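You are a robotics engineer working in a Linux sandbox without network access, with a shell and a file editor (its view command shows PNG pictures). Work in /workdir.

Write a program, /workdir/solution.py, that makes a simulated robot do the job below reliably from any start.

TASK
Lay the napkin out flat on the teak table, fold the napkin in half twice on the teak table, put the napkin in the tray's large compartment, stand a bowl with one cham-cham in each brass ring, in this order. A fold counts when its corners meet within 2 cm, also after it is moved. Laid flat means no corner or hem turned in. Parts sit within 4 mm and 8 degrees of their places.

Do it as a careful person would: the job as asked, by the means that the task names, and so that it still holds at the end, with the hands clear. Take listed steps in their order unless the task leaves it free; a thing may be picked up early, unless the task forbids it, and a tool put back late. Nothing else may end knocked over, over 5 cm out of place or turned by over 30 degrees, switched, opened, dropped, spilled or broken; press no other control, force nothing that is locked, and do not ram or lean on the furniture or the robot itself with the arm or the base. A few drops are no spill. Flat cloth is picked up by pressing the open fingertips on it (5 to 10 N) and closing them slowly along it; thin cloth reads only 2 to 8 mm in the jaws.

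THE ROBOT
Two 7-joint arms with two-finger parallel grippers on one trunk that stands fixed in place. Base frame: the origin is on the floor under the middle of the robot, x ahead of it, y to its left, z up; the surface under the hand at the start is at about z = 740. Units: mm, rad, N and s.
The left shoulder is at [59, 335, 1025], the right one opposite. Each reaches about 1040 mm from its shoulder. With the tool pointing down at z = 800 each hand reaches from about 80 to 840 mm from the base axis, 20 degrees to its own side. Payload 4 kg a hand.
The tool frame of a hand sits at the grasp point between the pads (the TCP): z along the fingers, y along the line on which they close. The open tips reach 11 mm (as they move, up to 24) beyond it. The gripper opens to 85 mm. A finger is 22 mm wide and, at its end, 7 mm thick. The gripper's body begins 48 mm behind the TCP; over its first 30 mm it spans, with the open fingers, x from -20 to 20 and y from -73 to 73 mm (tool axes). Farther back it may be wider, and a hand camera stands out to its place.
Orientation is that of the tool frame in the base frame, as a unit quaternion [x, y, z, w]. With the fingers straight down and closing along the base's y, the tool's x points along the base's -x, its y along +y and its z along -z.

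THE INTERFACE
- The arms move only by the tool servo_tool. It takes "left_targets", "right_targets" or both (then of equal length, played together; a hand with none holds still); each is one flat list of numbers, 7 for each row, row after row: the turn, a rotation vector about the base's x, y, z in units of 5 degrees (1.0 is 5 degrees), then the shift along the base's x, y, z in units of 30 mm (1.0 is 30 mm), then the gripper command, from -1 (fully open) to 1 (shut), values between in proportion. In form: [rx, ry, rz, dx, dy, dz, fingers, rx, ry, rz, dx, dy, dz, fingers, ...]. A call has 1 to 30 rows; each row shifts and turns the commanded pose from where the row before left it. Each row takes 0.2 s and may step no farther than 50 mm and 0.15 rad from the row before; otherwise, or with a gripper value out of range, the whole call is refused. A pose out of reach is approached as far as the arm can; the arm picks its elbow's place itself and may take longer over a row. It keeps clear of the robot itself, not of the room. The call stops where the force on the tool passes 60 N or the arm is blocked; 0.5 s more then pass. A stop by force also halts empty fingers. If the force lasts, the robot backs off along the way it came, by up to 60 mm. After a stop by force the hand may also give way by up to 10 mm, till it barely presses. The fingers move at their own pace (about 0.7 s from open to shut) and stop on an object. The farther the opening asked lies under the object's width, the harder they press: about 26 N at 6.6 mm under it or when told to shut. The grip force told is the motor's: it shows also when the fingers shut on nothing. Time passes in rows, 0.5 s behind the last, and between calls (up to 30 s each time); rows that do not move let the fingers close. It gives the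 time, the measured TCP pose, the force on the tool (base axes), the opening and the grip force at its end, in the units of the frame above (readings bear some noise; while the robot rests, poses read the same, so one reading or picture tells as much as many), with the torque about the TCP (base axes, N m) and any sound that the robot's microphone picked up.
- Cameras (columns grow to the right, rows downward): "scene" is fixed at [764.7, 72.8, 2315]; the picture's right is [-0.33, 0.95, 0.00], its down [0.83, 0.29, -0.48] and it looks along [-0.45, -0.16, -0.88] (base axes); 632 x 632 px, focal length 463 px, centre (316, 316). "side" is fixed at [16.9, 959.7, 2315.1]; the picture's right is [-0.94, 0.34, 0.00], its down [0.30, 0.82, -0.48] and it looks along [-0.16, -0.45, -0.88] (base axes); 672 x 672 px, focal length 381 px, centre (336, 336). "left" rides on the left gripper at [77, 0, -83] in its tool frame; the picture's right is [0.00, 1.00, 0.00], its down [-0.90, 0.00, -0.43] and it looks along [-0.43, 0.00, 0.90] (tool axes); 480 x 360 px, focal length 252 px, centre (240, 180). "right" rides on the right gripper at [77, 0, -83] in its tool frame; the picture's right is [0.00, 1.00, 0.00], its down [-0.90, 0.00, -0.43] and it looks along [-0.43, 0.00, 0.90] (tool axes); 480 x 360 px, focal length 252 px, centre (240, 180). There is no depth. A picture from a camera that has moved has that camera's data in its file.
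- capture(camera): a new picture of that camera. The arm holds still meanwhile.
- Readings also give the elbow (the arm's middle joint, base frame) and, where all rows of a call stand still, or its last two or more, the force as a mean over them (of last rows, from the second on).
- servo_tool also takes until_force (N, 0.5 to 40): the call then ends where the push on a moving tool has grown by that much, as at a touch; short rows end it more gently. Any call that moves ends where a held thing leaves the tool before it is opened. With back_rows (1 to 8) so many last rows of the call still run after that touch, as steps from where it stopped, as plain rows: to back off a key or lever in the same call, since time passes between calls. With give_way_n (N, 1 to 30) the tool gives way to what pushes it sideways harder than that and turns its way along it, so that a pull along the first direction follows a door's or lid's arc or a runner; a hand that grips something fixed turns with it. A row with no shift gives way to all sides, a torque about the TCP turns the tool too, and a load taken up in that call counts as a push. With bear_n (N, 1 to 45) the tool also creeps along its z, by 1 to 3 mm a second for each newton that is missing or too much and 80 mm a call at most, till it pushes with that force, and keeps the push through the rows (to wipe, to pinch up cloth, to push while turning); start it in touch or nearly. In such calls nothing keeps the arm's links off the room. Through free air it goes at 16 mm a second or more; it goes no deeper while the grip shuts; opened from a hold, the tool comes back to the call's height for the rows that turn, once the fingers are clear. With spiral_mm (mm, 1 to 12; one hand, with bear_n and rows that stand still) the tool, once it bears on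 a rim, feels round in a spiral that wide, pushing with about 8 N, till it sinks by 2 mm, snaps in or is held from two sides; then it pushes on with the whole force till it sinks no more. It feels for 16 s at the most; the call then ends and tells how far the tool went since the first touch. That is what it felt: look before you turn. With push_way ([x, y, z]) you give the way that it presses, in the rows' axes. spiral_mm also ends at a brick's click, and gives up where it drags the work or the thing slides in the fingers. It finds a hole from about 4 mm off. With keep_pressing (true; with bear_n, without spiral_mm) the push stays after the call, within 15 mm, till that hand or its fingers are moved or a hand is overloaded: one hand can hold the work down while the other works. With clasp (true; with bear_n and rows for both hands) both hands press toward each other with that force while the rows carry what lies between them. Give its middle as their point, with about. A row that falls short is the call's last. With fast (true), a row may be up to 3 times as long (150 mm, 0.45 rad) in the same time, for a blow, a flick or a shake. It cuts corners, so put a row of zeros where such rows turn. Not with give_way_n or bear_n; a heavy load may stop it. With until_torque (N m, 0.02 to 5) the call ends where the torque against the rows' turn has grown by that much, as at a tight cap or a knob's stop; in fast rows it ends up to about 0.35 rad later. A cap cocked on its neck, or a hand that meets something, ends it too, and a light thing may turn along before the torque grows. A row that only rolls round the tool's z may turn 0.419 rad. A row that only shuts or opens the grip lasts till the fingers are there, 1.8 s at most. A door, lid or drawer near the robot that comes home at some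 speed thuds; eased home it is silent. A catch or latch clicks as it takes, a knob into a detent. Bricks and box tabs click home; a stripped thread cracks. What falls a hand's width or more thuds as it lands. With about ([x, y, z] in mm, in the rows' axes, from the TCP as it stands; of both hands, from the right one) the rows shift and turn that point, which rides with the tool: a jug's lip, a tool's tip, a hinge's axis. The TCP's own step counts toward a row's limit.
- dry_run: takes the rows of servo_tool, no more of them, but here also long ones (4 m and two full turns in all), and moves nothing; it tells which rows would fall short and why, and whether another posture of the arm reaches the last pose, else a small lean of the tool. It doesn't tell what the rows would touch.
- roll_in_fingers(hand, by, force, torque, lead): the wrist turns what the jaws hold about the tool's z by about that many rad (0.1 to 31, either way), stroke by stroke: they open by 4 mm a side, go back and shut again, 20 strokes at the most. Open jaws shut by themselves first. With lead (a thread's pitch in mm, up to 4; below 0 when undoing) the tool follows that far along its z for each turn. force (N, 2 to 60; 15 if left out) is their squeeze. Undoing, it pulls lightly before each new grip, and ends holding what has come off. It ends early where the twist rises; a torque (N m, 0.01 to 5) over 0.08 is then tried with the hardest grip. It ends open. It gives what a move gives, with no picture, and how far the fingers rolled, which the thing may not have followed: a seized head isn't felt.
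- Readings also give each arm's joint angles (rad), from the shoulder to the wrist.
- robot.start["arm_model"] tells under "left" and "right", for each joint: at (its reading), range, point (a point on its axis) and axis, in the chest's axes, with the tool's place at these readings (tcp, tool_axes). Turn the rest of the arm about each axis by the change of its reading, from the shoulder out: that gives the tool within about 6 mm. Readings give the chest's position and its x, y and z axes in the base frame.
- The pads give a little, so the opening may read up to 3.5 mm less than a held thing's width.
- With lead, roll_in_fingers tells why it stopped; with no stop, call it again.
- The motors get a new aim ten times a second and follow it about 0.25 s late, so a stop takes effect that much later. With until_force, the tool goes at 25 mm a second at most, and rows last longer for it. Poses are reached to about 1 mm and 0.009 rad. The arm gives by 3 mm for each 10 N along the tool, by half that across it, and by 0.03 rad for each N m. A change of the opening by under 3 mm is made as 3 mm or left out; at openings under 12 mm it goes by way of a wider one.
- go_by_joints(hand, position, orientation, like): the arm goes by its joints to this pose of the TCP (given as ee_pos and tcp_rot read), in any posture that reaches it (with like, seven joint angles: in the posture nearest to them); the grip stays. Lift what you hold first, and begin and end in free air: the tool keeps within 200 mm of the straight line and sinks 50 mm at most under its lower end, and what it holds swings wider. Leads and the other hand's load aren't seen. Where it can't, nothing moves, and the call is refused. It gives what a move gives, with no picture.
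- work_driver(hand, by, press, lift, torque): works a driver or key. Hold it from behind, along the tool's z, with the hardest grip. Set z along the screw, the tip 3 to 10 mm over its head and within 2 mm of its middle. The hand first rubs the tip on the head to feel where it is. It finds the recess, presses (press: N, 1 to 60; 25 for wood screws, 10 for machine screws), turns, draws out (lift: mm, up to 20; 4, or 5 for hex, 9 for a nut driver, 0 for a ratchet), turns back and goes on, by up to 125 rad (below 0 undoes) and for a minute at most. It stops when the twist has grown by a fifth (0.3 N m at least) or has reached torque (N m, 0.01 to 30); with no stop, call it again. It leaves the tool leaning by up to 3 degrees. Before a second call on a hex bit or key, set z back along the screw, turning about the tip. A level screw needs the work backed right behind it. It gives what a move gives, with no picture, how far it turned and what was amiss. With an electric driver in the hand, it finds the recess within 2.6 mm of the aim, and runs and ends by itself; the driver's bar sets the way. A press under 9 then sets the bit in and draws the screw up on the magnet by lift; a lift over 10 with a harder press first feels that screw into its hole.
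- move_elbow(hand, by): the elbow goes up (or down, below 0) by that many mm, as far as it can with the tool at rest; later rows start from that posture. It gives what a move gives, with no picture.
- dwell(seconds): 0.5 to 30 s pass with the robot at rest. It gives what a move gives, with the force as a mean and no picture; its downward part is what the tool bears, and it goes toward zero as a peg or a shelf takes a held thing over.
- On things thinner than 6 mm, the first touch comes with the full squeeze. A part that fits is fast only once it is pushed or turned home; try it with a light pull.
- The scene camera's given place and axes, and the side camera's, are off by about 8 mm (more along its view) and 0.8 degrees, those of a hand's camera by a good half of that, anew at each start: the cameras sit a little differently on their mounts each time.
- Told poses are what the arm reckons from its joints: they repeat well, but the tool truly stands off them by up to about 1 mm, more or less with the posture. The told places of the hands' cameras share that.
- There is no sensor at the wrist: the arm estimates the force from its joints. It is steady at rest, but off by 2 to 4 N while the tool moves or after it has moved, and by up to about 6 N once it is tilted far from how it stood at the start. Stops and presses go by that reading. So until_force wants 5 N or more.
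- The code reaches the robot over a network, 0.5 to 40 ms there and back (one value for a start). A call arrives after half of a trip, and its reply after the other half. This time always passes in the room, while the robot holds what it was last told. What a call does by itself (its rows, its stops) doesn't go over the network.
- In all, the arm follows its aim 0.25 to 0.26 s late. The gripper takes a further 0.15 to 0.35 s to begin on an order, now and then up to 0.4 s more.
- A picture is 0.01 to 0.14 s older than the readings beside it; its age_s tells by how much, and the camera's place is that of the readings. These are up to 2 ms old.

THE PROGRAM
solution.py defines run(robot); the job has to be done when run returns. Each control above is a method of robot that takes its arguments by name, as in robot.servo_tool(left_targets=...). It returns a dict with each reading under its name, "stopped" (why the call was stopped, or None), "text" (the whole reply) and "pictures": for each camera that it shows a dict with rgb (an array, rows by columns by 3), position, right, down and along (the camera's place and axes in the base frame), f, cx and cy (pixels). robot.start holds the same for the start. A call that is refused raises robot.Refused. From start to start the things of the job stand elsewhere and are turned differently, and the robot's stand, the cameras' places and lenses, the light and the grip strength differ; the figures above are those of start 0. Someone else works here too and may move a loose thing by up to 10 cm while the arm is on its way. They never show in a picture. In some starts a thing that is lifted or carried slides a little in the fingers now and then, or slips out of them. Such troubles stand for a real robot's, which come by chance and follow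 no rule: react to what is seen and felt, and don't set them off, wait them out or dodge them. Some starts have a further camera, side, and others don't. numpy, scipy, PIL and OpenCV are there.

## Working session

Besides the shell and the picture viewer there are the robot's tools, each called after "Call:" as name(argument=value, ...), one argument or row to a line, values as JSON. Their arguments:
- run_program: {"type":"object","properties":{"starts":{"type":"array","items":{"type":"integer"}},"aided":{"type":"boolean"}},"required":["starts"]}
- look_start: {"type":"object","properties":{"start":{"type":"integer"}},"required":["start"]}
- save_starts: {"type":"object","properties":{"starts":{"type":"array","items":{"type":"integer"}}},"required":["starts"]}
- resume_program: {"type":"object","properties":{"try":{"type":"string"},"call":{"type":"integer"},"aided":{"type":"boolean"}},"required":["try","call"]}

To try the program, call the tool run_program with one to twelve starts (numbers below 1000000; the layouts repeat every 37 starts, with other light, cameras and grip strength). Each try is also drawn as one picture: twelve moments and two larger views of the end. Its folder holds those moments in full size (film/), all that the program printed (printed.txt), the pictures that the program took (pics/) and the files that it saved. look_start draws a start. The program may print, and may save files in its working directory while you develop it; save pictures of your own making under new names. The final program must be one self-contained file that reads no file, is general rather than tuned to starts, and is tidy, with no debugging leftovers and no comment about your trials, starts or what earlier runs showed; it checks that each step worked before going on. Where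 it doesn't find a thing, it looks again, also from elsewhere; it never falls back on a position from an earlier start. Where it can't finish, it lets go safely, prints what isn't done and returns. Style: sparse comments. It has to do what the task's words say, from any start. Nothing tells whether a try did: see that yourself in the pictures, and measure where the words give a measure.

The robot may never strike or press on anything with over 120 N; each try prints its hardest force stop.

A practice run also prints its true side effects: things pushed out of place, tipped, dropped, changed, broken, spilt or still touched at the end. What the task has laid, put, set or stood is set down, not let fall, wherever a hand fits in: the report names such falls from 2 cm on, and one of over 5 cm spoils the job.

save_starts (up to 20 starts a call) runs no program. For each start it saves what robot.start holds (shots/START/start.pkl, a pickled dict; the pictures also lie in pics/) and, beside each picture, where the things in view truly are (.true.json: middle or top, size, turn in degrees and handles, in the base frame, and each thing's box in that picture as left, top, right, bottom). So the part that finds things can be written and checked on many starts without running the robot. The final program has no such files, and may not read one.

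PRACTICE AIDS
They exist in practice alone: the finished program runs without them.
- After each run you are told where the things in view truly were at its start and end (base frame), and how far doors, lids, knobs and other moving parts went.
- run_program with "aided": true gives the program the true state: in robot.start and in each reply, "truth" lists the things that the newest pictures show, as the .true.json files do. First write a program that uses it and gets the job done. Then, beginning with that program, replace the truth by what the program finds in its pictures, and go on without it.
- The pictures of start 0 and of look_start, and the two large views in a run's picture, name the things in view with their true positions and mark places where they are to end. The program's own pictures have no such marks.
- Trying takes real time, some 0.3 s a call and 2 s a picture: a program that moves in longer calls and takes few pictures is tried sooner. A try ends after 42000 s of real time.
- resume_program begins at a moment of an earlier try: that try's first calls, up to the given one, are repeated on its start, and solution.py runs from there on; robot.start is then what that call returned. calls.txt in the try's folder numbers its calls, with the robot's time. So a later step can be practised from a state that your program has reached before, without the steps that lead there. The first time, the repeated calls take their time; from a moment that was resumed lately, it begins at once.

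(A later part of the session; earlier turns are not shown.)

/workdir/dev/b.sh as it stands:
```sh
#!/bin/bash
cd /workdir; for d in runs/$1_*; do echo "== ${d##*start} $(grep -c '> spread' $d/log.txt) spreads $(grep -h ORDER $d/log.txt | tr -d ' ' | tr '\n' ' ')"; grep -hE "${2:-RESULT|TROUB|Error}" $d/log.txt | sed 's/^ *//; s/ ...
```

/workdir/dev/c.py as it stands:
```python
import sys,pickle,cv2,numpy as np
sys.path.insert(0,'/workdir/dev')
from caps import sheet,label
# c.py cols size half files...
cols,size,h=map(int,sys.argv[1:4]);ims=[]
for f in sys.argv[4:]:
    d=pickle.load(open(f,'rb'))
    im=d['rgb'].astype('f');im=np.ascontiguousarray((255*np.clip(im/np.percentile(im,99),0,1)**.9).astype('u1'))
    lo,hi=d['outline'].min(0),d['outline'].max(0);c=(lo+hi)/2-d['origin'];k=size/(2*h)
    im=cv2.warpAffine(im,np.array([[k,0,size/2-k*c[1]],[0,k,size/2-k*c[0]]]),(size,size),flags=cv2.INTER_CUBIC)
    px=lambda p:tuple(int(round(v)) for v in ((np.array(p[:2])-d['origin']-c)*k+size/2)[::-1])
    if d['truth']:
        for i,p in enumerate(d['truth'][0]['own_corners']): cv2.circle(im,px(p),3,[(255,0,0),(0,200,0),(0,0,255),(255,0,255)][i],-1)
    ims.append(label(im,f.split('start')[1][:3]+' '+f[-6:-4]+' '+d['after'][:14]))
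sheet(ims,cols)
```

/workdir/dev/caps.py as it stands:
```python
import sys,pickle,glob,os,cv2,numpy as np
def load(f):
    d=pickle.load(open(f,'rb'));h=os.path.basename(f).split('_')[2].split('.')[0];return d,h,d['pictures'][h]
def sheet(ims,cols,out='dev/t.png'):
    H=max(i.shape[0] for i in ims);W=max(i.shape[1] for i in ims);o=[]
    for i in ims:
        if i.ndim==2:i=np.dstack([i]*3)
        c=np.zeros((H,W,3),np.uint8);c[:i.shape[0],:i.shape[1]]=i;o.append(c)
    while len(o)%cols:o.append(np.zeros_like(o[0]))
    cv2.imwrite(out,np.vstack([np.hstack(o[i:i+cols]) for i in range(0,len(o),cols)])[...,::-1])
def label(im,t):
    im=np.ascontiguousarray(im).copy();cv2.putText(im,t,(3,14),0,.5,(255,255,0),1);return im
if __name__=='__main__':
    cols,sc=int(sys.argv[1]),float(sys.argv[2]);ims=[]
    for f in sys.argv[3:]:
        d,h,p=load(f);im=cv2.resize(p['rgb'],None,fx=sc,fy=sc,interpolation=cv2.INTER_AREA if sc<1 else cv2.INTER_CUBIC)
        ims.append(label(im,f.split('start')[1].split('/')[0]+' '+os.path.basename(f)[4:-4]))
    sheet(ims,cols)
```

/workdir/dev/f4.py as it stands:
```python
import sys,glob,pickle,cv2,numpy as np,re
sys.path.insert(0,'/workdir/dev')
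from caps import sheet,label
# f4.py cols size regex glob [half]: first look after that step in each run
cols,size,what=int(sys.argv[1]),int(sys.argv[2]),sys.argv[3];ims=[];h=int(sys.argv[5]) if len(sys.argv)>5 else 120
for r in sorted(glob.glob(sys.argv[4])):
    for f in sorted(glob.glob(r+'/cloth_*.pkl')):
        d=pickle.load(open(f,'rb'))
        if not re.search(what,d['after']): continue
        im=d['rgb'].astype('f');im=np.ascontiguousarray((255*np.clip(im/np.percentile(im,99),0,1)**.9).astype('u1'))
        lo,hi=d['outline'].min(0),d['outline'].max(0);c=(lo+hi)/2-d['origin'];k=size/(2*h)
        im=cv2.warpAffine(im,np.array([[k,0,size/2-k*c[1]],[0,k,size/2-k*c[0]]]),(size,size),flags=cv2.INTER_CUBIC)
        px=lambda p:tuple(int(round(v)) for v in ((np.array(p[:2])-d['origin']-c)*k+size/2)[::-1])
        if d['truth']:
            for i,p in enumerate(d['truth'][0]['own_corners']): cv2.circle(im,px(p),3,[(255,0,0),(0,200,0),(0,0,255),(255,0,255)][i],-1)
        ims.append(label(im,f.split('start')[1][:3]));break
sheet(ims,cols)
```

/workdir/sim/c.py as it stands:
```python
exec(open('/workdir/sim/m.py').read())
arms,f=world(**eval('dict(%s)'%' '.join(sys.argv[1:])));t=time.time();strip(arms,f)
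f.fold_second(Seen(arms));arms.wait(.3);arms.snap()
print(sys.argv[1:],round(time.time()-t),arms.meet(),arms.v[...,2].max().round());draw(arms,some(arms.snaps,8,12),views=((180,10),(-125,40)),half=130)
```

Call:
run_program(
  starts=[926,928,930,932,934,937,938,941,942,943,948,952],
  aided=true,
)

```text
start 926: the program ran to its end; ended at 357 s after 198 calls; force stops 0; side effects: none; picture: runs/111_start926/film.png
truly, at the start (base frame, mm): napkin middle [558.0, -28.0, 768.0], its own corners [[661.0, -33.0, 741.0], [591.0, 54.0, 741.0], [510.0, 58.0, 741.0], [485.0, -127.0, 741.0]], 23% lying open; teak table top [683.0, 8.0, 740.0], turned 90.0 degrees; tray's large compartment top [634.0, -300.0, 744.0], turned 90.0 degrees; steel katori bowl middle [475.0, 394.0, 754.0], turned 109.0 degrees; coconut cham-cham middle [708.0, 294.0, 755.0], turned -160.0 degrees; steel katori bowl middle [500.0, 271.0, 754.0], turned -52.0 degrees; coconut cham-cham middle [727.0, 242.0, 755.0], turned -160.0 degrees; teal tray middle [583.0, -300.0, 749.0], turned -90.0 degrees; sweets plate middle [717.0, 268.0, 748.0], turned 110.0 degrees
truly, at the end (base frame, mm): napkin middle [631.0, -286.0, 747.0], its own corners [[578.0, -203.0, 758.0], [576.0, -202.0, 745.0], [572.0, -198.0, 745.0], [584.0, -198.0, 760.0]], 26% lying open; teak table top [683.0, 8.0, 740.0], turned 90.0 degrees; tray's large compartment top [634.0, -300.0, 744.0], turned 90.0 degrees; steel katori bowl middle [475.0, 394.0, 754.0], turned 109.0 degrees; coconut cham-cham middle [708.0, 294.0, 755.0], turned -160.0 degrees; steel katori bowl middle [500.0, 271.0, 754.0], turned -52.0 degrees; coconut cham-cham middle [727.0, 242.0, 755.0], turned -160.0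 degrees; large brass crown middle [605.0, 605.0, 747.0], turned -90.0 degrees; burner body middle [605.0, 725.0, 754.0], turned -90.0 degrees
Trying again: a hand fell short

start 928: the program ran to its end; ended at 366 s after 211 calls; force stops 0; side effects: none; picture: runs/111_start928/film.png
truly, at the start (base frame, mm): napkin middle [395.0, 90.0, 767.0], its own corners [[482.0, 33.0, 741.0], [439.0, 132.0, 742.0], [392.0, 205.0, 741.0], [290.0, 13.0, 741.0]], 26% lying open; teak table top [483.0, 8.0, 740.0], turned 90.0 degrees; tray's large compartment top [434.0, -300.0, 744.0], turned 90.0 degrees; steel katori bowl middle [268.0, 447.0, 754.0], turned 66.0 degrees; coconut cham-cham middle [456.0, 315.0, 755.0], turned -176.0 degrees; steel katori bowl middle [279.0, 324.0, 754.0], turned 40.0 degrees; coconut cham-cham middle [460.0, 260.0, 755.0], turned -176.0 degrees; sweets plate middle [458.0, 287.0, 748.0], turned 94.0 degrees; chrome bezel middle [515.0, 572.0, 743.0], turned -90.0 degrees; stove knob middle [605.0, 575.0, 751.0], turned -55.0 degrees; teal tray middle [383.0, -300.0, 749.0], turned -90.0 degrees; large brass crown middle [405.0, 605.0, 747.0], turned -90.0 degrees; blue spill dish middle [552.0, 700.0, 747.0], turned -90.0 degrees
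truly, at the end (base frame, mm): napkin middle [434.0, -305.0, 747.0], its own corners [[493.0, -218.0, 753.0], [494.0, -216.0, 753.0], [505.0, -230.0, 747.0], [504.0, -233.0, 746.0]], 26% lying open; teak table top [483.0, 8.0, 740.0], turned 90.0 degrees; tray's large compartment top [434.0, -300.0, 744.0], turned 90.0 degrees; steel katori bowl middle [268.0, 447.0, 754.0], turned 66.0 degrees; coconut cham-cham middle [456.0, 315.0, 755.0], turned -176.0 degrees; steel katori bowl middle [279.0, 324.0, 754.0], turned 40.0 degrees; coconut cham-cham middle [460.0, 260.0, 755.0], turned -176.0 degrees; large brass crown middle [405.0, 605.0, 747.0], turned -90.0 degrees; burner body middle [405.0, 725.0, 754.0], turned -90.0 degrees; chrome bezel middle [515.0, 572.0, 743.0], turned -90.0 degrees; blue spill dish middle [552.0, 700.0, 747.0], turned -90.0 degrees; stove knob middle [605.0, 575.0, 751.0], turned -55.0 degrees; table stove middle [485.0, 910.0, 775.0], turned -90.0 degrees; teal tray middle [383.0, -300.0, 749.0], turned -90.0 degrees
Trying again: the fingers do not hold the cloth

start 930: the program ran to its end; ended at 308 s after 174 calls; force stops 0; side effects: none; picture: runs/111_start930/film.png
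truly, at the start (base frame, mm): napkin middle [584.0, -41.0, 767.0], its own corners [[670.0, -97.0, 741.0], [621.0, 8.0, 740.0], [587.0, 56.0, 741.0], [490.0, -125.0, 741.0]], 25% lying open; tray's large compartment top [584.0, -350.0, 744.0], turned 90.0 degrees; steel katori bowl middle [400.0, 357.0, 754.0], turned -154.0 degrees; coconut cham-cham middle [680.0, 244.0, 755.0], turned -168.0 degrees; steel katori bowl middle [526.0, 177.0, 754.0], turned -108.0 degrees; coconut cham-cham middle [692.0, 191.0, 755.0], turned -168.0 degrees; teal tray middle [533.0, -350.0, 749.0], turned -90.0 degrees; sweets plate middle [686.0, 218.0, 748.0], turned 102.0 degrees; large brass crown middle [555.0, 555.0, 747.0], turned -90.0 degrees
truly, at the end (base frame, mm): napkin middle [579.0, -345.0, 747.0], its own corners [[515.0, -268.0, 759.0], [518.0, -265.0, 745.0], [513.0, -258.0, 745.0], [544.0, -297.0, 751.0]], 27% lying open; teak table top [633.0, -42.0, 740.0], turned 90.0 degrees; tray's large compartment top [584.0, -350.0, 744.0], turned 90.0 degrees; steel katori bowl middle [400.0, 357.0, 754.0], turned -154.0 degrees; coconut cham-cham middle [680.0, 244.0, 755.0], turned -168.0 degrees; steel katori bowl middle [526.0, 177.0, 754.0], turned -108.0 degrees; coconut cham-cham middle [692.0, 191.0, 755.0], turned -168.0 degrees; burner body middle [555.0, 675.0, 754.0], turned -90.0 degrees; large brass crown middle [555.0, 555.0, 747.0], turned -90.0 degrees
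Trying again: the fingers do not hold the cloth

start 932: the program ran to its end; ended at 300 s after 174 calls; force stops 0; side effects: none; picture: runs/111_start932/film.png
truly, at the start (base frame, mm): napkin middle [377.0, -29.0, 766.0], its own corners [[459.0, -96.0, 741.0], [426.0, 3.0, 741.0], [397.0, 89.0, 746.0], [271.0, -101.0, 741.0]], 27% lying open; teak table top [483.0, 8.0, 740.0], turned 90.0 degrees; tray's large compartment top [434.0, -300.0, 744.0], turned 90.0 degrees; steel katori bowl middle [256.0, 422.0, 754.0], turned -137.0 degrees; coconut cham-cham middle [427.0, 290.0, 755.0], turned 157.0 degrees; steel katori bowl middle [242.0, 170.0, 754.0], turned 152.0 degrees; coconut cham-cham middle [405.0, 239.0, 755.0], turned 157.0 degrees; sweets plate middle [416.0, 264.0, 748.0], turned 67.0 degrees; teal tray middle [383.0, -300.0, 749.0], turned -90.0 degrees
truly, at the end (base frame, mm): napkin middle [425.0, -302.0, 747.0], its own corners [[487.0, -206.0, 745.0], [481.0, -211.0, 745.0], [479.0, -224.0, 747.0], [472.0, -216.0, 747.0]], 27% lying open; teak table top [483.0, 8.0, 740.0], turned 90.0 degrees; tray's large compartment top [434.0, -300.0, 744.0], turned 90.0 degrees; steel katori bowl middle [256.0, 422.0, 754.0], turned -137.0 degrees; steel katori bowl middle [352.0, 384.0, 754.0], turned 153.0 degrees; large brass crown middle [405.0, 605.0, 747.0], turned -90.0 degrees; burner body middle [405.0, 725.0, 754.0], turned -90.0 degrees; chrome bezel middle [515.0, 572.0, 743.0], turned -90.0 degrees; blue spill dish middle [552.0, 700.0, 747.0], turned -90.0 degrees; stove knob middle [605.0, 575.0, 751.0], turned -55.0 degrees; table stove middle [485.0, 910.0, 775.0], turned -90.0 degrees; teal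 tray middle [383.0, -300.0, 749.0], turned -90.0 degrees

start 934: the program ran to its end; ended at 262 s after 151 calls; force stops 0; side effects: none; picture: runs/111_start934/film.png
truly, at the start (base frame, mm): napkin middle [389.0, 10.0, 764.0], its own corners [[458.0, -55.0, 741.0], [462.0, 50.0, 741.0], [422.0, 112.0, 741.0], [275.0, -48.0, 741.0]], 23% lying open; teak table top [483.0, 58.0, 740.0], turned 90.0 degrees; tray's large compartment top [434.0, -250.0, 744.0], turned 90.0 degrees; steel katori bowl middle [376.0, 472.0, 754.0], turned 4.0 degrees; coconut cham-cham middle [560.0, 372.0, 755.0], turned 142.0 degrees; steel katori bowl middle [297.0, 350.0, 754.0], turned 105.0 degrees; coconut cham-cham middle [526.0, 328.0, 755.0], turned 142.0 degrees; teal tray middle [383.0, -250.0, 749.0], turned -90.0 degrees; sweets plate middle [543.0, 350.0, 748.0], turned 52.0 degrees; chrome bezel middle [515.0, 622.0, 743.0], turned -90.0 degrees; stove knob middle [605.0, 625.0, 751.0], turned -55.0 degrees; large brass crown middle [405.0, 655.0, 747.0], turned -90.0 degrees
truly, at the end (base frame, mm): napkin middle [438.0, -253.0, 747.0], its own corners [[378.0, -166.0, 752.0], [371.0, -181.0, 745.0], [366.0, -179.0, 746.0], [381.0, -161.0, 745.0]], 26% lying open; teak table top [483.0, 58.0, 740.0], turned 90.0 degrees; tray's large compartment top [434.0, -250.0, 744.0], turned 90.0 degrees; steel katori bowl middle [376.0, 472.0, 754.0], turned 4.0 degrees; coconut cham-cham middle [560.0, 372.0, 755.0], turned 142.0 degrees; steel katori bowl middle [297.0, 350.0, 754.0], turned 105.0 degrees; coconut cham-cham middle [526.0, 328.0, 755.0], turned 142.0 degrees; large brass crown middle [405.0, 655.0, 747.0], turned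 -90.0 degrees; burner body middle [405.0, 775.0, 754.0], turned -90.0 degrees; chrome bezel middle [515.0, 622.0, 743.0], turned -90.0 degrees; blue spill dish middle [552.0, 750.0, 747.0], turned -90.0 degrees; stove knob middle [605.0, 625.0, 751.0], turned -55.0 degrees

start 937: the program ran to its end; ended at 332 s after 190 calls; force stops 0; side effects: none; picture: runs/111_start937/film.png
truly, at the start (base frame, mm): napkin middle [480.0, -114.0, 764.0], its own corners [[577.0, -136.0, 741.0], [578.0, -47.0, 741.0], [461.0, -14.0, 741.0], [393.0, -220.0, 741.0]], 27% lying open; teak table top [583.0, -92.0, 740.0], turned 90.0 degrees; tray's large compartment top [534.0, -400.0, 744.0], turned 90.0 degrees; steel katori bowl middle [325.0, 313.0, 754.0], turned -145.0 degrees; coconut cham-cham middle [592.0, 118.0, 755.0], turned -164.0 degrees; steel katori bowl middle [423.0, 110.0, 754.0], turned -120.0 degrees; coconut cham-cham middle [607.0, 65.0, 755.0], turned -164.0 degrees; sweets plate middle [600.0, 91.0, 748.0], turned 106.0 degrees; chrome bezel middle [615.0, 472.0, 743.0], turned -90.0 degrees; teal tray middle [483.0, -400.0, 749.0], turned -90.0 degrees; large brass crown middle [505.0, 505.0, 747.0], turned -90.0 degrees; stove knob middle [705.0, 475.0, 751.0], turned -55.0 degrees
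truly, at the end (base frame, mm): napkin middle [535.0, -420.0, 748.0], its own corners [[478.0, -329.0, 749.0], [461.0, -350.0, 747.0], [460.0, -354.0, 747.0], [477.0, -331.0, 748.0]], 25% lying open; teak table top [583.0, -92.0, 740.0], turned 90.0 degrees; tray's large compartment top [534.0, -400.0, 744.0], turned 90.0 degrees; steel katori bowl middle [325.0, 313.0, 754.0], turned -145.0 degrees; coconut cham-cham middle [596.0, 160.0, 755.0], turned -167.0 degrees; steel katori bowl middle [423.0, 110.0, 754.0], turned -120.0 degrees; coconut cham-cham middle [609.0, 107.0, 755.0], turned -167.0 degrees; burner body middle [505.0, 625.0, 754.0], turned -90.0 degrees; large brass crown middle [505.0, 505.0, 747.0], turned -90.0 degrees; teal tray middle [483.0, -400.0, 749.0], turned -90.0 degrees; table stove middle [585.0, 810.0, 775.0], turned -90.0 degrees

start 938: the program ran to its end; ended at 285 s after 158 calls; force stops 0; side effects: none; picture: runs/111_start938/film.png
truly, at the start (base frame, mm): napkin middle [624.0, 315.0, 763.0], its own corners [[704.0, 241.0, 741.0], [688.0, 343.0, 740.0], [636.0, 405.0, 741.0], [510.0, 241.0, 741.0]], 30% lying open; teak table top [683.0, 308.0, 740.0], turned 90.0 degrees; tray's large compartment top [634.0, 0.0, 744.0], turned 90.0 degrees; steel katori bowl middle [487.0, 676.0, 754.0], turned 100.0 degrees; coconut cham-cham middle [716.0, 561.0, 755.0], turned -155.0 degrees; steel katori bowl middle [476.0, 558.0, 754.0], turned 179.0 degrees; coconut cham-cham middle [739.0, 511.0, 755.0], turned -155.0 degrees; teal tray middle [583.0, 0.0, 749.0], turned -90.0 degrees; sweets plate middle [727.0, 536.0, 748.0], turned 115.0 degrees
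truly, at the end (base frame, mm): napkin middle [626.0, 13.0, 747.0], its own corners [[683.0, 95.0, 746.0], [679.0, 89.0, 745.0], [684.0, 90.0, 757.0], [678.0, 102.0, 763.0]], 27% lying open; teak table top [683.0, 308.0, 740.0], turned 90.0 degrees; tray's large compartment top [634.0, 0.0, 744.0], turned 90.0 degrees; steel katori bowl middle [487.0, 676.0, 754.0], turned 100.0 degrees; coconut cham-cham middle [716.0, 561.0, 755.0], turned -155.0 degrees; steel katori bowl middle [476.0, 558.0, 754.0], turned 179.0 degrees; coconut cham-cham middle [739.0, 511.0, 755.0], turned -155.0 degrees

start 941: the program ran to its end; ended at 102 s after 51 calls; force stops 0; side effects: none; picture: runs/111_start941/film.png
truly, at the start (base frame, mm): napkin middle [612.0, -25.0, 766.0], its own corners [[711.0, -35.0, 741.0], [630.0, 43.0, 741.0], [583.0, 67.0, 741.0], [544.0, -122.0, 741.0]], 22% lying open; teak table top [683.0, 8.0, 740.0], turned 90.0 degrees; tray's large compartment top [634.0, -300.0, 744.0], turned 90.0 degrees; steel katori bowl middle [502.0, 352.0, 754.0], turned -169.0 degrees; coconut cham-cham middle [660.0, 222.0, 755.0], turned 180.0 degrees; steel katori bowl middle [510.0, 217.0, 754.0], turned 167.0 degrees; coconut cham-cham middle [660.0, 167.0, 755.0], turned 180.0 degrees; teal tray middle [583.0, -300.0, 749.0], turned -90.0 degrees; sweets plate middle [660.0, 195.0, 748.0], turned 90.0 degrees
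truly, at the end (base frame, mm): napkin middle [551.0, -30.0, 744.0], its own corners [[457.0, -185.0, 741.0], [680.0, -190.0, 742.0], [692.0, 122.0, 741.0], [465.0, 115.0, 741.0]], 78% lying open; teak table top [683.0, 8.0, 740.0], turned 90.0 degrees; tray's large compartment top [634.0, -300.0, 744.0], turned 90.0 degrees; steel katori bowl middle [502.0, 352.0, 754.0], turned -169.0 degrees; coconut cham-cham middle [660.0, 255.0, 755.0], turned -180.0 degrees; steel katori bowl middle [510.0, 217.0, 754.0], turned 167.0 degrees; coconut cham-cham middle [661.0, 200.0, 755.0], turned -180.0 degrees; large brass crown middle [605.0, 605.0, 747.0], turned -90.0 degrees; burner body middle [605.0, 725.0, 754.0], turned -90.0 degrees
Trying again: a hand fell short
Trying again: a hand fell short
Trying again: enough
Trying again: enough
Trying again: enough
Not done: the napkin is not folded twice and in the tray

start 942: the program ran to its end; ended at 428 s after 231 calls; force stops 0; side effects: none; picture: runs/111_start942/film.png
truly, at the start (base frame, mm): napkin middle [582.0, -7.0, 764.0], its own corners [[679.0, -40.0, 741.0], [610.0, 35.0, 741.0], [558.0, 74.0, 741.0], [515.0, -112.0, 741.0]], 23% lying open; teak table top [683.0, 8.0, 740.0], turned 90.0 degrees; tray's large compartment top [634.0, -300.0, 744.0], turned 90.0 degrees; steel katori bowl middle [413.0, 374.0, 754.0], turned 125.0 degrees; coconut cham-cham middle [702.0, 252.0, 755.0], turned 159.0 degrees; steel katori bowl middle [457.0, 210.0, 754.0], turned -55.0 degrees; coconut cham-cham middle [683.0, 201.0, 755.0], turned 159.0 degrees; sweets plate middle [692.0, 227.0, 748.0], turned 69.0 degrees; teal tray middle [583.0, -300.0, 749.0], turned -90.0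 degrees
truly, at the end (base frame, mm): napkin middle [596.0, -40.0, 745.0], its own corners [[427.0, -173.0, 742.0], [493.0, 122.0, 751.0], [745.0, 21.0, 742.0], [700.0, -164.0, 740.0]], 81% lying open; teak table top [683.0, 8.0, 740.0], turned 90.0 degrees; tray's large compartment top [639.0, -301.0, 744.0], turned 89.0 degrees; steel katori bowl middle [413.0, 374.0, 754.0], turned 125.0 degrees; coconut cham-cham middle [702.0, 252.0, 755.0], turned 159.0 degrees; steel katori bowl middle [457.0, 210.0, 754.0], turned -55.0 degrees; coconut cham-cham middle [683.0, 201.0, 755.0], turned 159.0 degrees; large brass crown middle [605.0, 605.0, 747.0], turned -90.0 degrees; burner body middle [605.0, 725.0, 754.0], turned -90.0 degrees
Trying again: enough
Trying again: enough
Trying again: enough
Trying again: enough
Not done: the napkin is not folded twice and in the tray

start 943: the program ran to its end; ended at 57 s after 51 calls; force stops 0; side effects: none; picture: runs/111_start943/film.png
truly, at the start (base frame, mm): napkin middle [515.0, -58.0, 765.0], its own corners [[599.0, -121.0, 741.0], [576.0, -14.0, 741.0], [524.0, 41.0, 741.0], [418.0, -140.0, 741.0]], 24% lying open; teak table top [633.0, -92.0, 740.0], turned 90.0 degrees; tray's large compartment top [584.0, -400.0, 744.0], turned 90.0 degrees; steel katori bowl middle [522.0, 254.0, 754.0], turned 144.0 degrees; coconut cham-cham middle [668.0, 134.0, 755.0], turned 179.0 degrees; steel katori bowl middle [396.0, 127.0, 754.0], turned 117.0 degrees; coconut cham-cham middle [666.0, 80.0, 755.0], turned 179.0 degrees; teal tray middle [533.0, -400.0, 749.0], turned -90.0 degrees; sweets plate middle [667.0, 107.0, 748.0], turned 89.0 degrees
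truly, at the end (base frame, mm): napkin middle [515.0, -58.0, 765.0], its own corners [[599.0, -121.0, 741.0], [576.0, -14.0, 741.0], [524.0, 41.0, 741.0], [418.0, -140.0, 741.0]], 24% lying open; teak table top [633.0, -92.0, 740.0], turned 90.0 degrees; tray's large compartment top [584.0, -400.0, 744.0], turned 90.0 degrees; steel katori bowl middle [522.0, 254.0, 754.0], turned 144.0 degrees; coconut cham-cham middle [668.0, 152.0, 755.0], turned 178.0 degrees; steel katori bowl middle [396.0, 127.0, 754.0], turned 117.0 degrees; coconut cham-cham middle [667.0, 97.0, 755.0], turned 178.0 degrees; burner body middle [555.0, 625.0, 754.0], turned -90.0 degrees; large brass crown middle [555.0, 505.0, 747.0], turned -90.0 degrees; teal tray middle [533.0, -400.0, 749.0], turned -90.0 degrees
Trying again: the napkin offers no place to pinch
Trying again: the napkin offers no place to pinch
Trying again: the napkin offers no place to pinch
Trying again: the napkin offers no place to pinch
Trying again: the napkin cannot be seen whole
Trying again: enough
Trying again: enough
Trying again: enough
Not done: the napkin is not folded twice and in the tray

start 948: the program ran to its end; ended at 229 s after 134 calls; force stops 0; side effects: none; picture: runs/111_start948/film.png
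truly, at the start (base frame, mm): napkin middle [549.0, 280.0, 767.0], its own corners [[641.0, 223.0, 741.0], [595.0, 318.0, 741.0], [543.0, 412.0, 741.0], [447.0, 202.0, 741.0]], 29% lying open; teak table top [683.0, 208.0, 740.0], turned 90.0 degrees; tray's large compartment top [634.0, -100.0, 744.0], turned 90.0 degrees; steel katori bowl middle [483.0, 599.0, 754.0], turned 121.0 degrees; coconut cham-cham middle [676.0, 520.0, 755.0], turned 166.0 degrees; steel katori bowl middle [458.0, 464.0, 754.0], turned -112.0 degrees; coconut cham-cham middle [663.0, 467.0, 755.0], turned 166.0 degrees; sweets plate middle [670.0, 493.0, 748.0], turned 76.0 degrees; large brass crown middle [605.0, 805.0, 747.0], turned -90.0 degrees; chrome bezel middle [715.0, 772.0, 743.0], turned -90.0 degrees; teal tray middle [583.0, -100.0, 749.0], turned -90.0 degrees; stove knob middle [805.0, 775.0, 751.0], turned -55.0 degrees; burner body middle [605.0, 925.0, 754.0], turned -90.0 degrees
truly, at the end (base frame, mm): napkin middle [633.0, -104.0, 747.0], its own corners [[706.0, -28.0, 745.0], [700.0, -32.0, 745.0], [697.0, -27.0, 747.0], [697.0, -26.0, 746.0]], 25% lying open; teak table top [683.0, 208.0, 740.0], turned 90.0 degrees; tray's large compartment top [634.0, -100.0, 744.0], turned 90.0 degrees; steel katori bowl middle [483.0, 599.0, 754.0], turned 121.0 degrees; coconut cham-cham middle [676.0, 520.0, 755.0], turned 166.0 degrees; steel katori bowl middle [458.0, 464.0, 754.0], turned -112.0 degrees; coconut cham-cham middle [663.0, 467.0, 755.0], turned 166.0 degrees

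start 952: the program ran to its end; ended at 283 s after 155 calls; force stops 0; side effects: none; picture: runs/111_start952/film.png
truly, at the start (base frame, mm): napkin middle [466.0, -237.0, 766.0], its own corners [[572.0, -249.0, 741.0], [508.0, -166.0, 741.0], [426.0, -141.0, 742.0], [405.0, -351.0, 741.0]], 29% lying open; teak table top [533.0, -242.0, 740.0], turned 90.0 degrees; tray's large compartment top [484.0, -550.0, 744.0], turned 90.0 degrees; steel katori bowl middle [390.0, 132.0, 754.0], turned -50.0 degrees; coconut cham-cham middle [573.0, 38.0, 755.0], turned 169.0 degrees; steel katori bowl middle [392.0, -1.0, 754.0], turned -174.0 degrees; coconut cham-cham middle [562.0, -16.0, 755.0], turned 169.0 degrees; sweets plate middle [567.0, 11.0, 748.0], turned 79.0 degrees; teal tray middle [433.0, -550.0, 749.0], turned -90.0 degrees
truly, at the end (base frame, mm): napkin middle [483.0, -540.0, 747.0], its own corners [[539.0, -448.0, 745.0], [535.0, -455.0, 745.0], [541.0, -459.0, 751.0], [530.0, -448.0, 745.0]], 26% lying open; teak table top [533.0, -242.0, 740.0], turned 90.0 degrees; tray's large compartment top [484.0, -550.0, 744.0], turned 90.0 degrees; steel katori bowl middle [390.0, 132.0, 754.0], turned -50.0 degrees; coconut cham-cham middle [573.0, 38.0, 755.0], turned 169.0 degrees; steel katori bowl middle [392.0, -1.0, 754.0], turned -174.0 degrees; coconut cham-cham middle [562.0, -16.0, 755.0], turned 169.0 degrees; teal tray middle [433.0, -550.0, 749.0], turned -90.0 degrees; table stove middle [535.0, 660.0, 775.0], turned -90.0 degrees; burner body middle [455.0, 475.0, 754.0], turned -90.0 degrees; large brass crown middle [455.0, 355.0, 747.0], turned -90.0 degrees
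```

```bash
cd /workdir; dev/b.sh 111 'RESULT|TROUB|Error|STAGE (freed)' 13 | sed 's/ C \[[^]]*\] w.*//; s/ rect.*//' | grep -v '^align'; python3 dev/f4.py 6 250 fold_second 'runs/111_*' 110
```

```text
== 926 2 spreads ORDER[3,0,1,2]shear15 ORDER[0,3,2,1]shear15 
TROUBLE a hand fell short
TROUBLE a hand fell short
strip u 0 B-A [4 -314 0] C-D [4 -308 -1] len 312 312
strip u 1 B-A [2 7 2] C-D [4 10 0] len 314 311
 freed max 78 A [-11 -77] B [-6 -62] D [-2 -10] z [5 11 1 1]
second max 19 A [-8 -16] B [-9 -7] D [-2 -12] z [9 14 1 1] short [9 13]
smooth max 15 A [-8 -5] B [-7 -5] D [-3 -11] z [13 12 1 1] short [11 4]
stow max 19 A [-2 -18] B [-7 -3] D [-3 -9] z [11 15 5 5] short [4 20]
smooth max 13 A [-4 -11] B [-7 -3] D [-3 -9] z [12 15 5 5] short [8 13]
smooth max 13 A [-5 -10] B [-8 -4] D [-4 -10] z [12 15 5 5] short [9 12]
smooth max 19 A [-7 -4] B [-12 3] D [-5 -3] z [18 20 5 5] short [8 10]
== 928 4 spreads ORDER[0,1,2,3]shear-6 
TROUBLE the fingers do not hold the cloth
strip u -1 B-A [-3 2 1] C-D [3 3 2] len 315 314
 freed max 95 A [-4 -95] B [0 -95] D [-1 -3] z [5 7 4 2]
second max 33 A [-15 21] B [-12 22] D [-1 -7] z [13 13 4 2] short [18 6]
stow max 21 A [-10 13] B [-9 15] D [-1 -3] z [13 13 7 6] short [15 7]
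== 930 2 spreads ORDER[0,3,2,1]shear19 
TROUBLE the fingers do not hold the cloth
TROUBLE the fingers do not hold the cloth
strip u 1 B-A [4 14 1] C-D [7 9 0] len 308 313
 freed max 89 A [-13 -78] B [-2 -60] D [-4 -10] z [42 8 1 1]
second max 59 A [-7 -3] B [-34 -47] D [-6 -10] z [5 8 1 1] short [12 3]
stow max 51 A [1 -20] B [-34 -37] D [-5 -7] z [17 11 5 5] short [4 18]
smooth max 51 A [-1 -14] B [-36 -35] D [-6 -7] z [21 10 5 5] short [5 14]
smooth max 50 A [-3 -10] B [-36 -35] D [-6 -6] z [19 11 5 5] short [9 9]
== 932 1 spreads ORDER[2,3,0,1]shear-12 
strip u -1 B-A [0 6 1] C-D [8 7 0] len 315 314
 freed max 93 A [-10 -92] B [-9 -87] D [-8 -7] z [12 11 1 1]
second max 11 A [-5 -7] B [-10 2] D [-8 -7] z [7 2 1 1] short [3 0]
stow max 30 A [-5 -30] B [-16 -8] D [-7 -4] z [8 7 5 5] short [5 23]
smooth max 24 A [-8 -22] B [-16 -8] D [-7 -4] z [8 7 5 5] short [6 17]
smooth max 20 A [-10 -17] B [-16 -8] D [-7 -4] z [7 7 5 5] short [10 12]
smooth max 20 A [-11 -16] B [-16 -7] D [-7 -4] z [7 7 5 5] short [10 11]
== 934 2 spreads ORDER[0,3,2,1]shear13 
strip u 1 B-A [1 6 1] C-D [7 4 1] len 311 313
 freed max 45 A [-9 -44] B [-8 -43] D [-7 -3] z [7 12 2 1]
second max 32 A [-15 21] B [-14 27] D [-6 -4] z [10 1 1 1] short [19 5]
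stow max 23 A [-10 14] B [-12 20] D [-5 -1] z [12 5 6 5] short [15 6]
== 937 3 spreads ORDER[0,3,2,1]shear7 
strip u 1 B-A [5 5 1] C-D [2 7 -1] len 314 312
 freed max 60 A [-8 -59] B [-6 -59] D [-2 -6] z [5 7 3 4]
second max 36 A [-18 22] B [-17 26] D [-2 -7] z [4 4 3 3] short [20 9]
smooth max 42 A [-18 33] B [-15 29] D [-2 -6] z [4 3 2 2] short [19 5]
stow max 31 A [-15 27] B [-15 25] D [-1 4] z [9 8 7 7] short [19 5]
== 938 1 spreads ORDER[2,3,0,1]shear-14 
strip u -1 B-A [5 10 0] C-D [3 13 0] len 315 312
 freed max 114 A [-28 -110] B [-16 -94] D [-8 -9] z [5 4 2 1]
second max 35 A [-16 2] B [-1 25] D [-7 -9] z [24 4 2 1] short [11 4]
smooth max 35 A [-16 12] B [0 25] D [-7 -9] z [19 3 2 1] short [9 3]
stow max 32 A [-2 -7] B [-7 22] D [-5 -6] z [10 21 6 5] short [0 25]
smooth max 30 A [-2 -7] B [-7 18] D [-6 -6] z [10 22 6 5] short [0 24]
smooth max 22 A [0 -5] B [-4 8] D [-5 -5] z [17 23 6 5] short [0 9]
== 941 2 spreads 
TROUBLE a hand fell short
TROUBLE a hand fell short
TROUBLE a hand fell short
== 942 8 spreads 
== 943 0 spreads 
TROUBLE the napkin offers no place to pinch
TROUBLE the napkin offers no place to pinch
TROUBLE the napkin offers no place to pinch
TROUBLE the napkin offers no place to pinch
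TROUBLE the napkin cannot be seen whole
== 948 1 spreads ORDER[2,3,0,1]shear-9 
strip u -1 B-A [2 6 0] C-D [5 9 1] len 317 314
 freed max 88 A [-10 -87] B [-8 -71] D [-5 -8] z [5 6 2 1]
second max 16 A [-11 5] B [-10 7] D [-5 -8] z [4 3 2 1] short [9 0]
stow max 9 A [-9 1] B [-9 2] D [-6 -4] z [7 6 5 5] short [6 0]
== 952 1 spreads ORDER[2,3,0,1]shear-15 
strip u -1 B-A [-1 3 1] C-D [7 7 0] len 316 312
 freed max 79 A [-17 -74] B [-9 -52] D [-6 -7] z [21 8 1 1]
second max 15 A [-9 5] B [-8 7] D [-5 -8] z [2 1 2 1] short [10 0]
stow max 22 A [3 -15] B [-7 5] D [-5 -5] z [6 6 6 5] short [0 19]
smooth max 20 A [1 -12] B [-8 6] D [-5 -6] z [6 6 5 5] short [0 16]
smooth max 17 A [-1 -10] B [-8 5] D [-6 -6] z [6 6 5 5] short [0 12]
smooth max 17 A [-1 -11] B [-9 3] D [-6 -6] z [11 5 5 5] short [0 11]
```

View /workdir/dev/t.png

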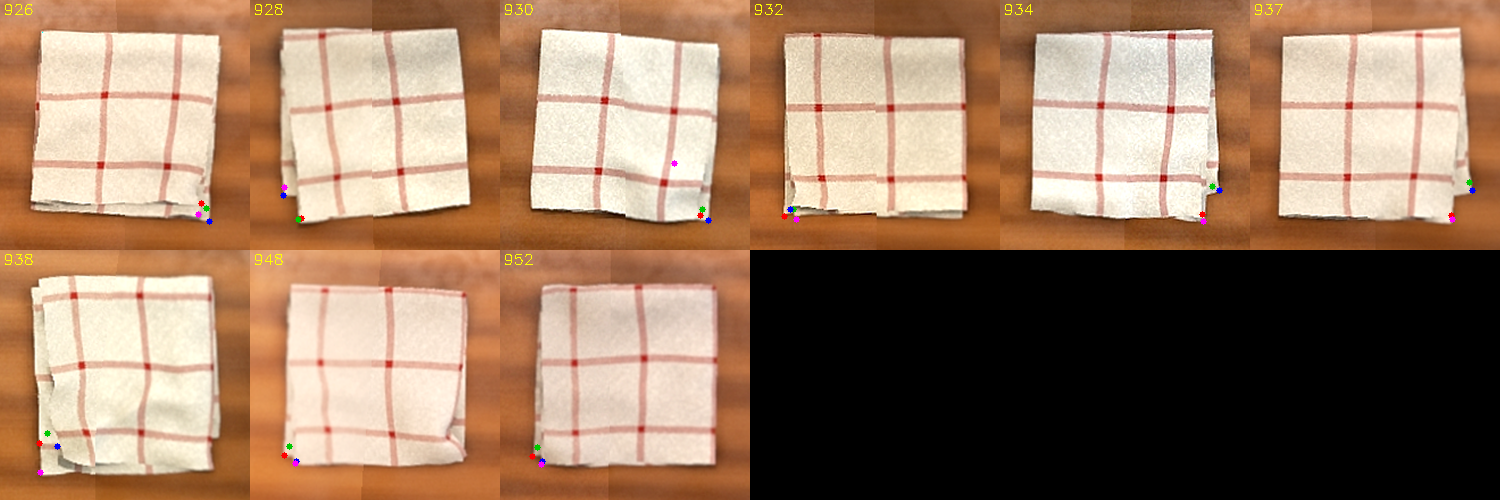

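```bash
cd /workdir; for s in 928 934 937 938 948 932; do echo == $s; grep -hE 'STAGE (aim|placed|freed|plough)' runs/111_start$s/log.txt | sed 's/^ *STAGE //; s/  */ /g; s/\[ /[/g; s/ w.*//; s/max [0-9]* //; s/ D \[[^]]*\]//' | tr '\n' '|'; echo; done; echo; grep -B4 'TROUBLE' runs/111_start941/log.txt | cut -c1-300 | head -14; grep -B2 -m1 'TROUBLE' runs/111_start926/log.txt | cut -c1-300;  grep -E '= (cloth|table|TRUE)|TROUB' runs/111_start943/log.txt | cut -c1-210 | head -9
```

```text
== 928
aim [2. 8.] -1.0 A [5 -126] B [2 -126] z [59 63 3 2] C [630 -75]|placed A [-3 -82] B [-6 -83] z [9 12 3 2] C [635 -72]|freed A [-4 -95] B [0 -95] z [5 7 4 2] C [635 -72]|ploughed A [-10 -43] B [-6 -30] z [16 20 3 2] C [626 -78]|ploughed A [-17 20] B [-13 20] z [15 15 3 2] C [625 -78]|ploughed A [-16 20] B [-13 21] z [13 13 4 2] C [625 -78]|
== 934
aim [8. -8.] 1.7 A [1 -125] B [0 -127] z [63 60 2 1] C [630 67]|placed A [-8 -73] B [-9 -74] z [12 10 3 1] C [630 67]|freed A [-9 -44] B [-8 -43] z [7 12 2 1] C [630 67]|ploughed A [-17 22] B [-14 27] z [9 1 1 1] C [624 69]|ploughed A [-16 22] B [-14 27] z [9 1 1 1] C [623 69]|ploughed A [-15 21] B [-14 27] z [10 1 1 1] C [622 69]|
== 937
aim [6. -9.] -0.2 A [-3 -129] B [-2 -130] z [61 64 2 3] C [636 -87]|placed A [-12 -75] B [-12 -75] z [10 14 3 4] C [636 -87]|freed A [-8 -59] B [-6 -59] z [5 7 3 4] C [636 -88]|ploughed A [-14 -41] B [-13 -35] z [6 10 3 2] C [629 -83]|ploughed A [-19 -44] B [-18 25] z [15 8 3 3] C [626 -81]|ploughed A [-18 22] B [-17 26] z [4 4 3 3] C [625 -81]|
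== 938
aim [8. -0.] -1.0 A [-23 -141] B [-10 -132] z [33 59 2 1] C [735 220]|placed A [-26 -103] B [-13 -79] z [8 4 2 1] C [736 221]|freed A [-28 -110] B [-16 -94] z [5 4 2 1] C [738 222]|ploughed A [-30 -85] B [-8 -45] z [17 24 2 1] C [738 222]|ploughed A [-23 -69] B [-3 23] z [25 15 2 1] C [736 221]|ploughed A [-16 2] B [-1 25] z [24 4 2 1] C [738 223]|
== 948
aim [6. 2.] 1.5 A [-11 -138] B [-9 -130] z [48 62 2 1] C [730 112]|placed A [-17 -87] B [-13 -73] z [4 8 2 1] C [728 111]|freed A [-10 -87] B [-8 -71] z [5 6 2 1] C [728 111]|ploughed A [-15 6] B [-9 7] z [3 2 2 1] C [727 112]|ploughed A [-12 5] B [-10 7] z [4 3 2 1] C [725 110]|ploughed A [-11 5] B [-10 7] z [4 3 2 1] C [724 110]|
== 932
aim [6. 4.] -2.2 A [-9 -132] B [-6 -140] z [69 65 1 1] C [637 -84]|placed A [-14 -80] B [-11 -87] z [20 17 1 1] C [637 -84]|freed A [-10 -92] B [-9 -87] z [12 11 1 1] C [637 -84]|ploughed A [-6 -7] B [-10 1] z [8 2 1 1] C [636 -84]|ploughed A [-5 -8] B [-9 1] z [8 2 1 1] C [634 -84]|ploughed A [-5 -7] B [-10 2] z [7 2 1 1] C [632 -85]|

 #38 servo 80.3 l [682.4  87.3 862. ] F[ 0.3 -0.8 -0.9] w46.7/0.0 r [ 666.9 -162.3  861.3] F[-2.  -0.4  0.3] w45.6/0.0  
 > pinch {'left': array([682.9,  87.7, 741.4, 187.2,   0. ,   0. ,  46. ]), 'right': array([ 667.4, -162.2,  741.4, -185.1,    0. ,    0. ,   46. ])} {'left': array([ 0.1, -1. ]), 'right': array([0.1, 1. ])}
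  #39 servo 81.6 l [682.6  88.1 788.8] F[ 0.  -0.5 -1.3] w46.4/0.0 r [ 667.  -161.5  788.3] F[-0.5  0.7  0.6] w45.6/0.0  
  #40 servo 83.1 l [683.4  87.2 763.1] F[-0.5 -0.4  1.6] w46.7/0.1 r [ 668.4 -161.8  773.2] F[-7.1  0.5 19.4] w46.4/3.0  
  TROUBLE a hand fell short
 TROUBLE a hand fell short
--
#41 servo 85.0 l [682.7  87.4 761.6] F[ 0.  -0.3 -2.1] w58.9/0.1  
#42 servo 87.3 r [ 668.5 -163.5  769.4] F[-5.9  1.4 11.4] w60.5/3.5  
> look_at_napkin
 #43 servo 88.5 l [683.   87.9 857. ] F[ 0.6 -0.6 -1.6] w58.9/0.1 r [ 667.1 -163.2  847.4] F[ 0.  -0.5  0.3] w58.4/0.0  
 TROUBLE a hand fell short
 > pinch {'left': array([435.9,  -2.5, 741.4, 181.7,   0. ,   0. ,  46. ]), 'right': array([ 719.2,    9.2,  742.5, -178.3,    6. ,    0.2,   46. ])}
  #62 servo 119.6 l [435.8  -2.5 802.2] F[ 1.6 -2.  -0.7] w45.6/0.1 r [717.4   9.4 789.8] F[ 1.4 -1.1 -0.1] w46.0/0.1  ['left hand out of reach, approached as far as the arm can: row 2 (row 2: the arm would meet the other arm; short by 14.0 mm and 0.035 rad)']
  TROUBLE a hand fell short
= table [ 340.7 -560.2  920.7  394.8] tray [ 376.7 -507.7  682.7 -300.7] plate [663.2 107.3] bowls [394.7 125.3] [519.2 254.3] napkin [518.  397.2]
= TRUE {'teal tray': [[533.0, -400.0]], 'sweets plate': [[667.0, 107.0]], 'steel katori bowl': [[522.0, 254.0], [396.0, 127.0]]}
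= cloth [440.5 395.7] area 0.020 True flat False rect [ 15.  189.7] quad [[358, 390], [531, 393], [538, 401], [340, 400]] [([345, 396], 0.31, 0.37), ([534, 396], -0.36, 0.3)]
= TRUE [[599, -121, 741], [576, -14, 741], [524, 41, 741], [418, -140, 741]] 0.24 813.0 meet [109, 76, 210, 182, 179, 202]
 TROUBLE the napkin offers no place to pinch
= cloth [476.  393.2] area 0.041 True flat False rect [ 17.  317.8] quad [[330, 388], [654, 386], [641, 396], [339, 402]] [([332, 393], 0.55, 0.22), ([650, 390], 0.3, 0.13)]
= TRUE [[599, -121, 741], [576, -14, 741], [524, 41, 741], [418, -140, 741]] 0.24 813.0 meet [109, 76, 210, 182, 179, 202]
 TROUBLE the napkin offers no place to pinch
= cloth [419.8 394.5] area 0.023 True flat False rect [ 19.3 171.2] quad [[331, 389], [506, 387], [503, 400], [345, 401]] [([334, 391], 0.52, 0.35), ([506, 395], 0.53, 0.12), ([404, 403], -0.36, -0.25)]
```

```bash
cd /workdir; python3 dev/c.py 7 215 210 runs/111_start943/cloth_0[12].pkl runs/111_start942/cloth_*.pkl runs/111_start941/cloth_*.pkl
```

```text
(no output)
```

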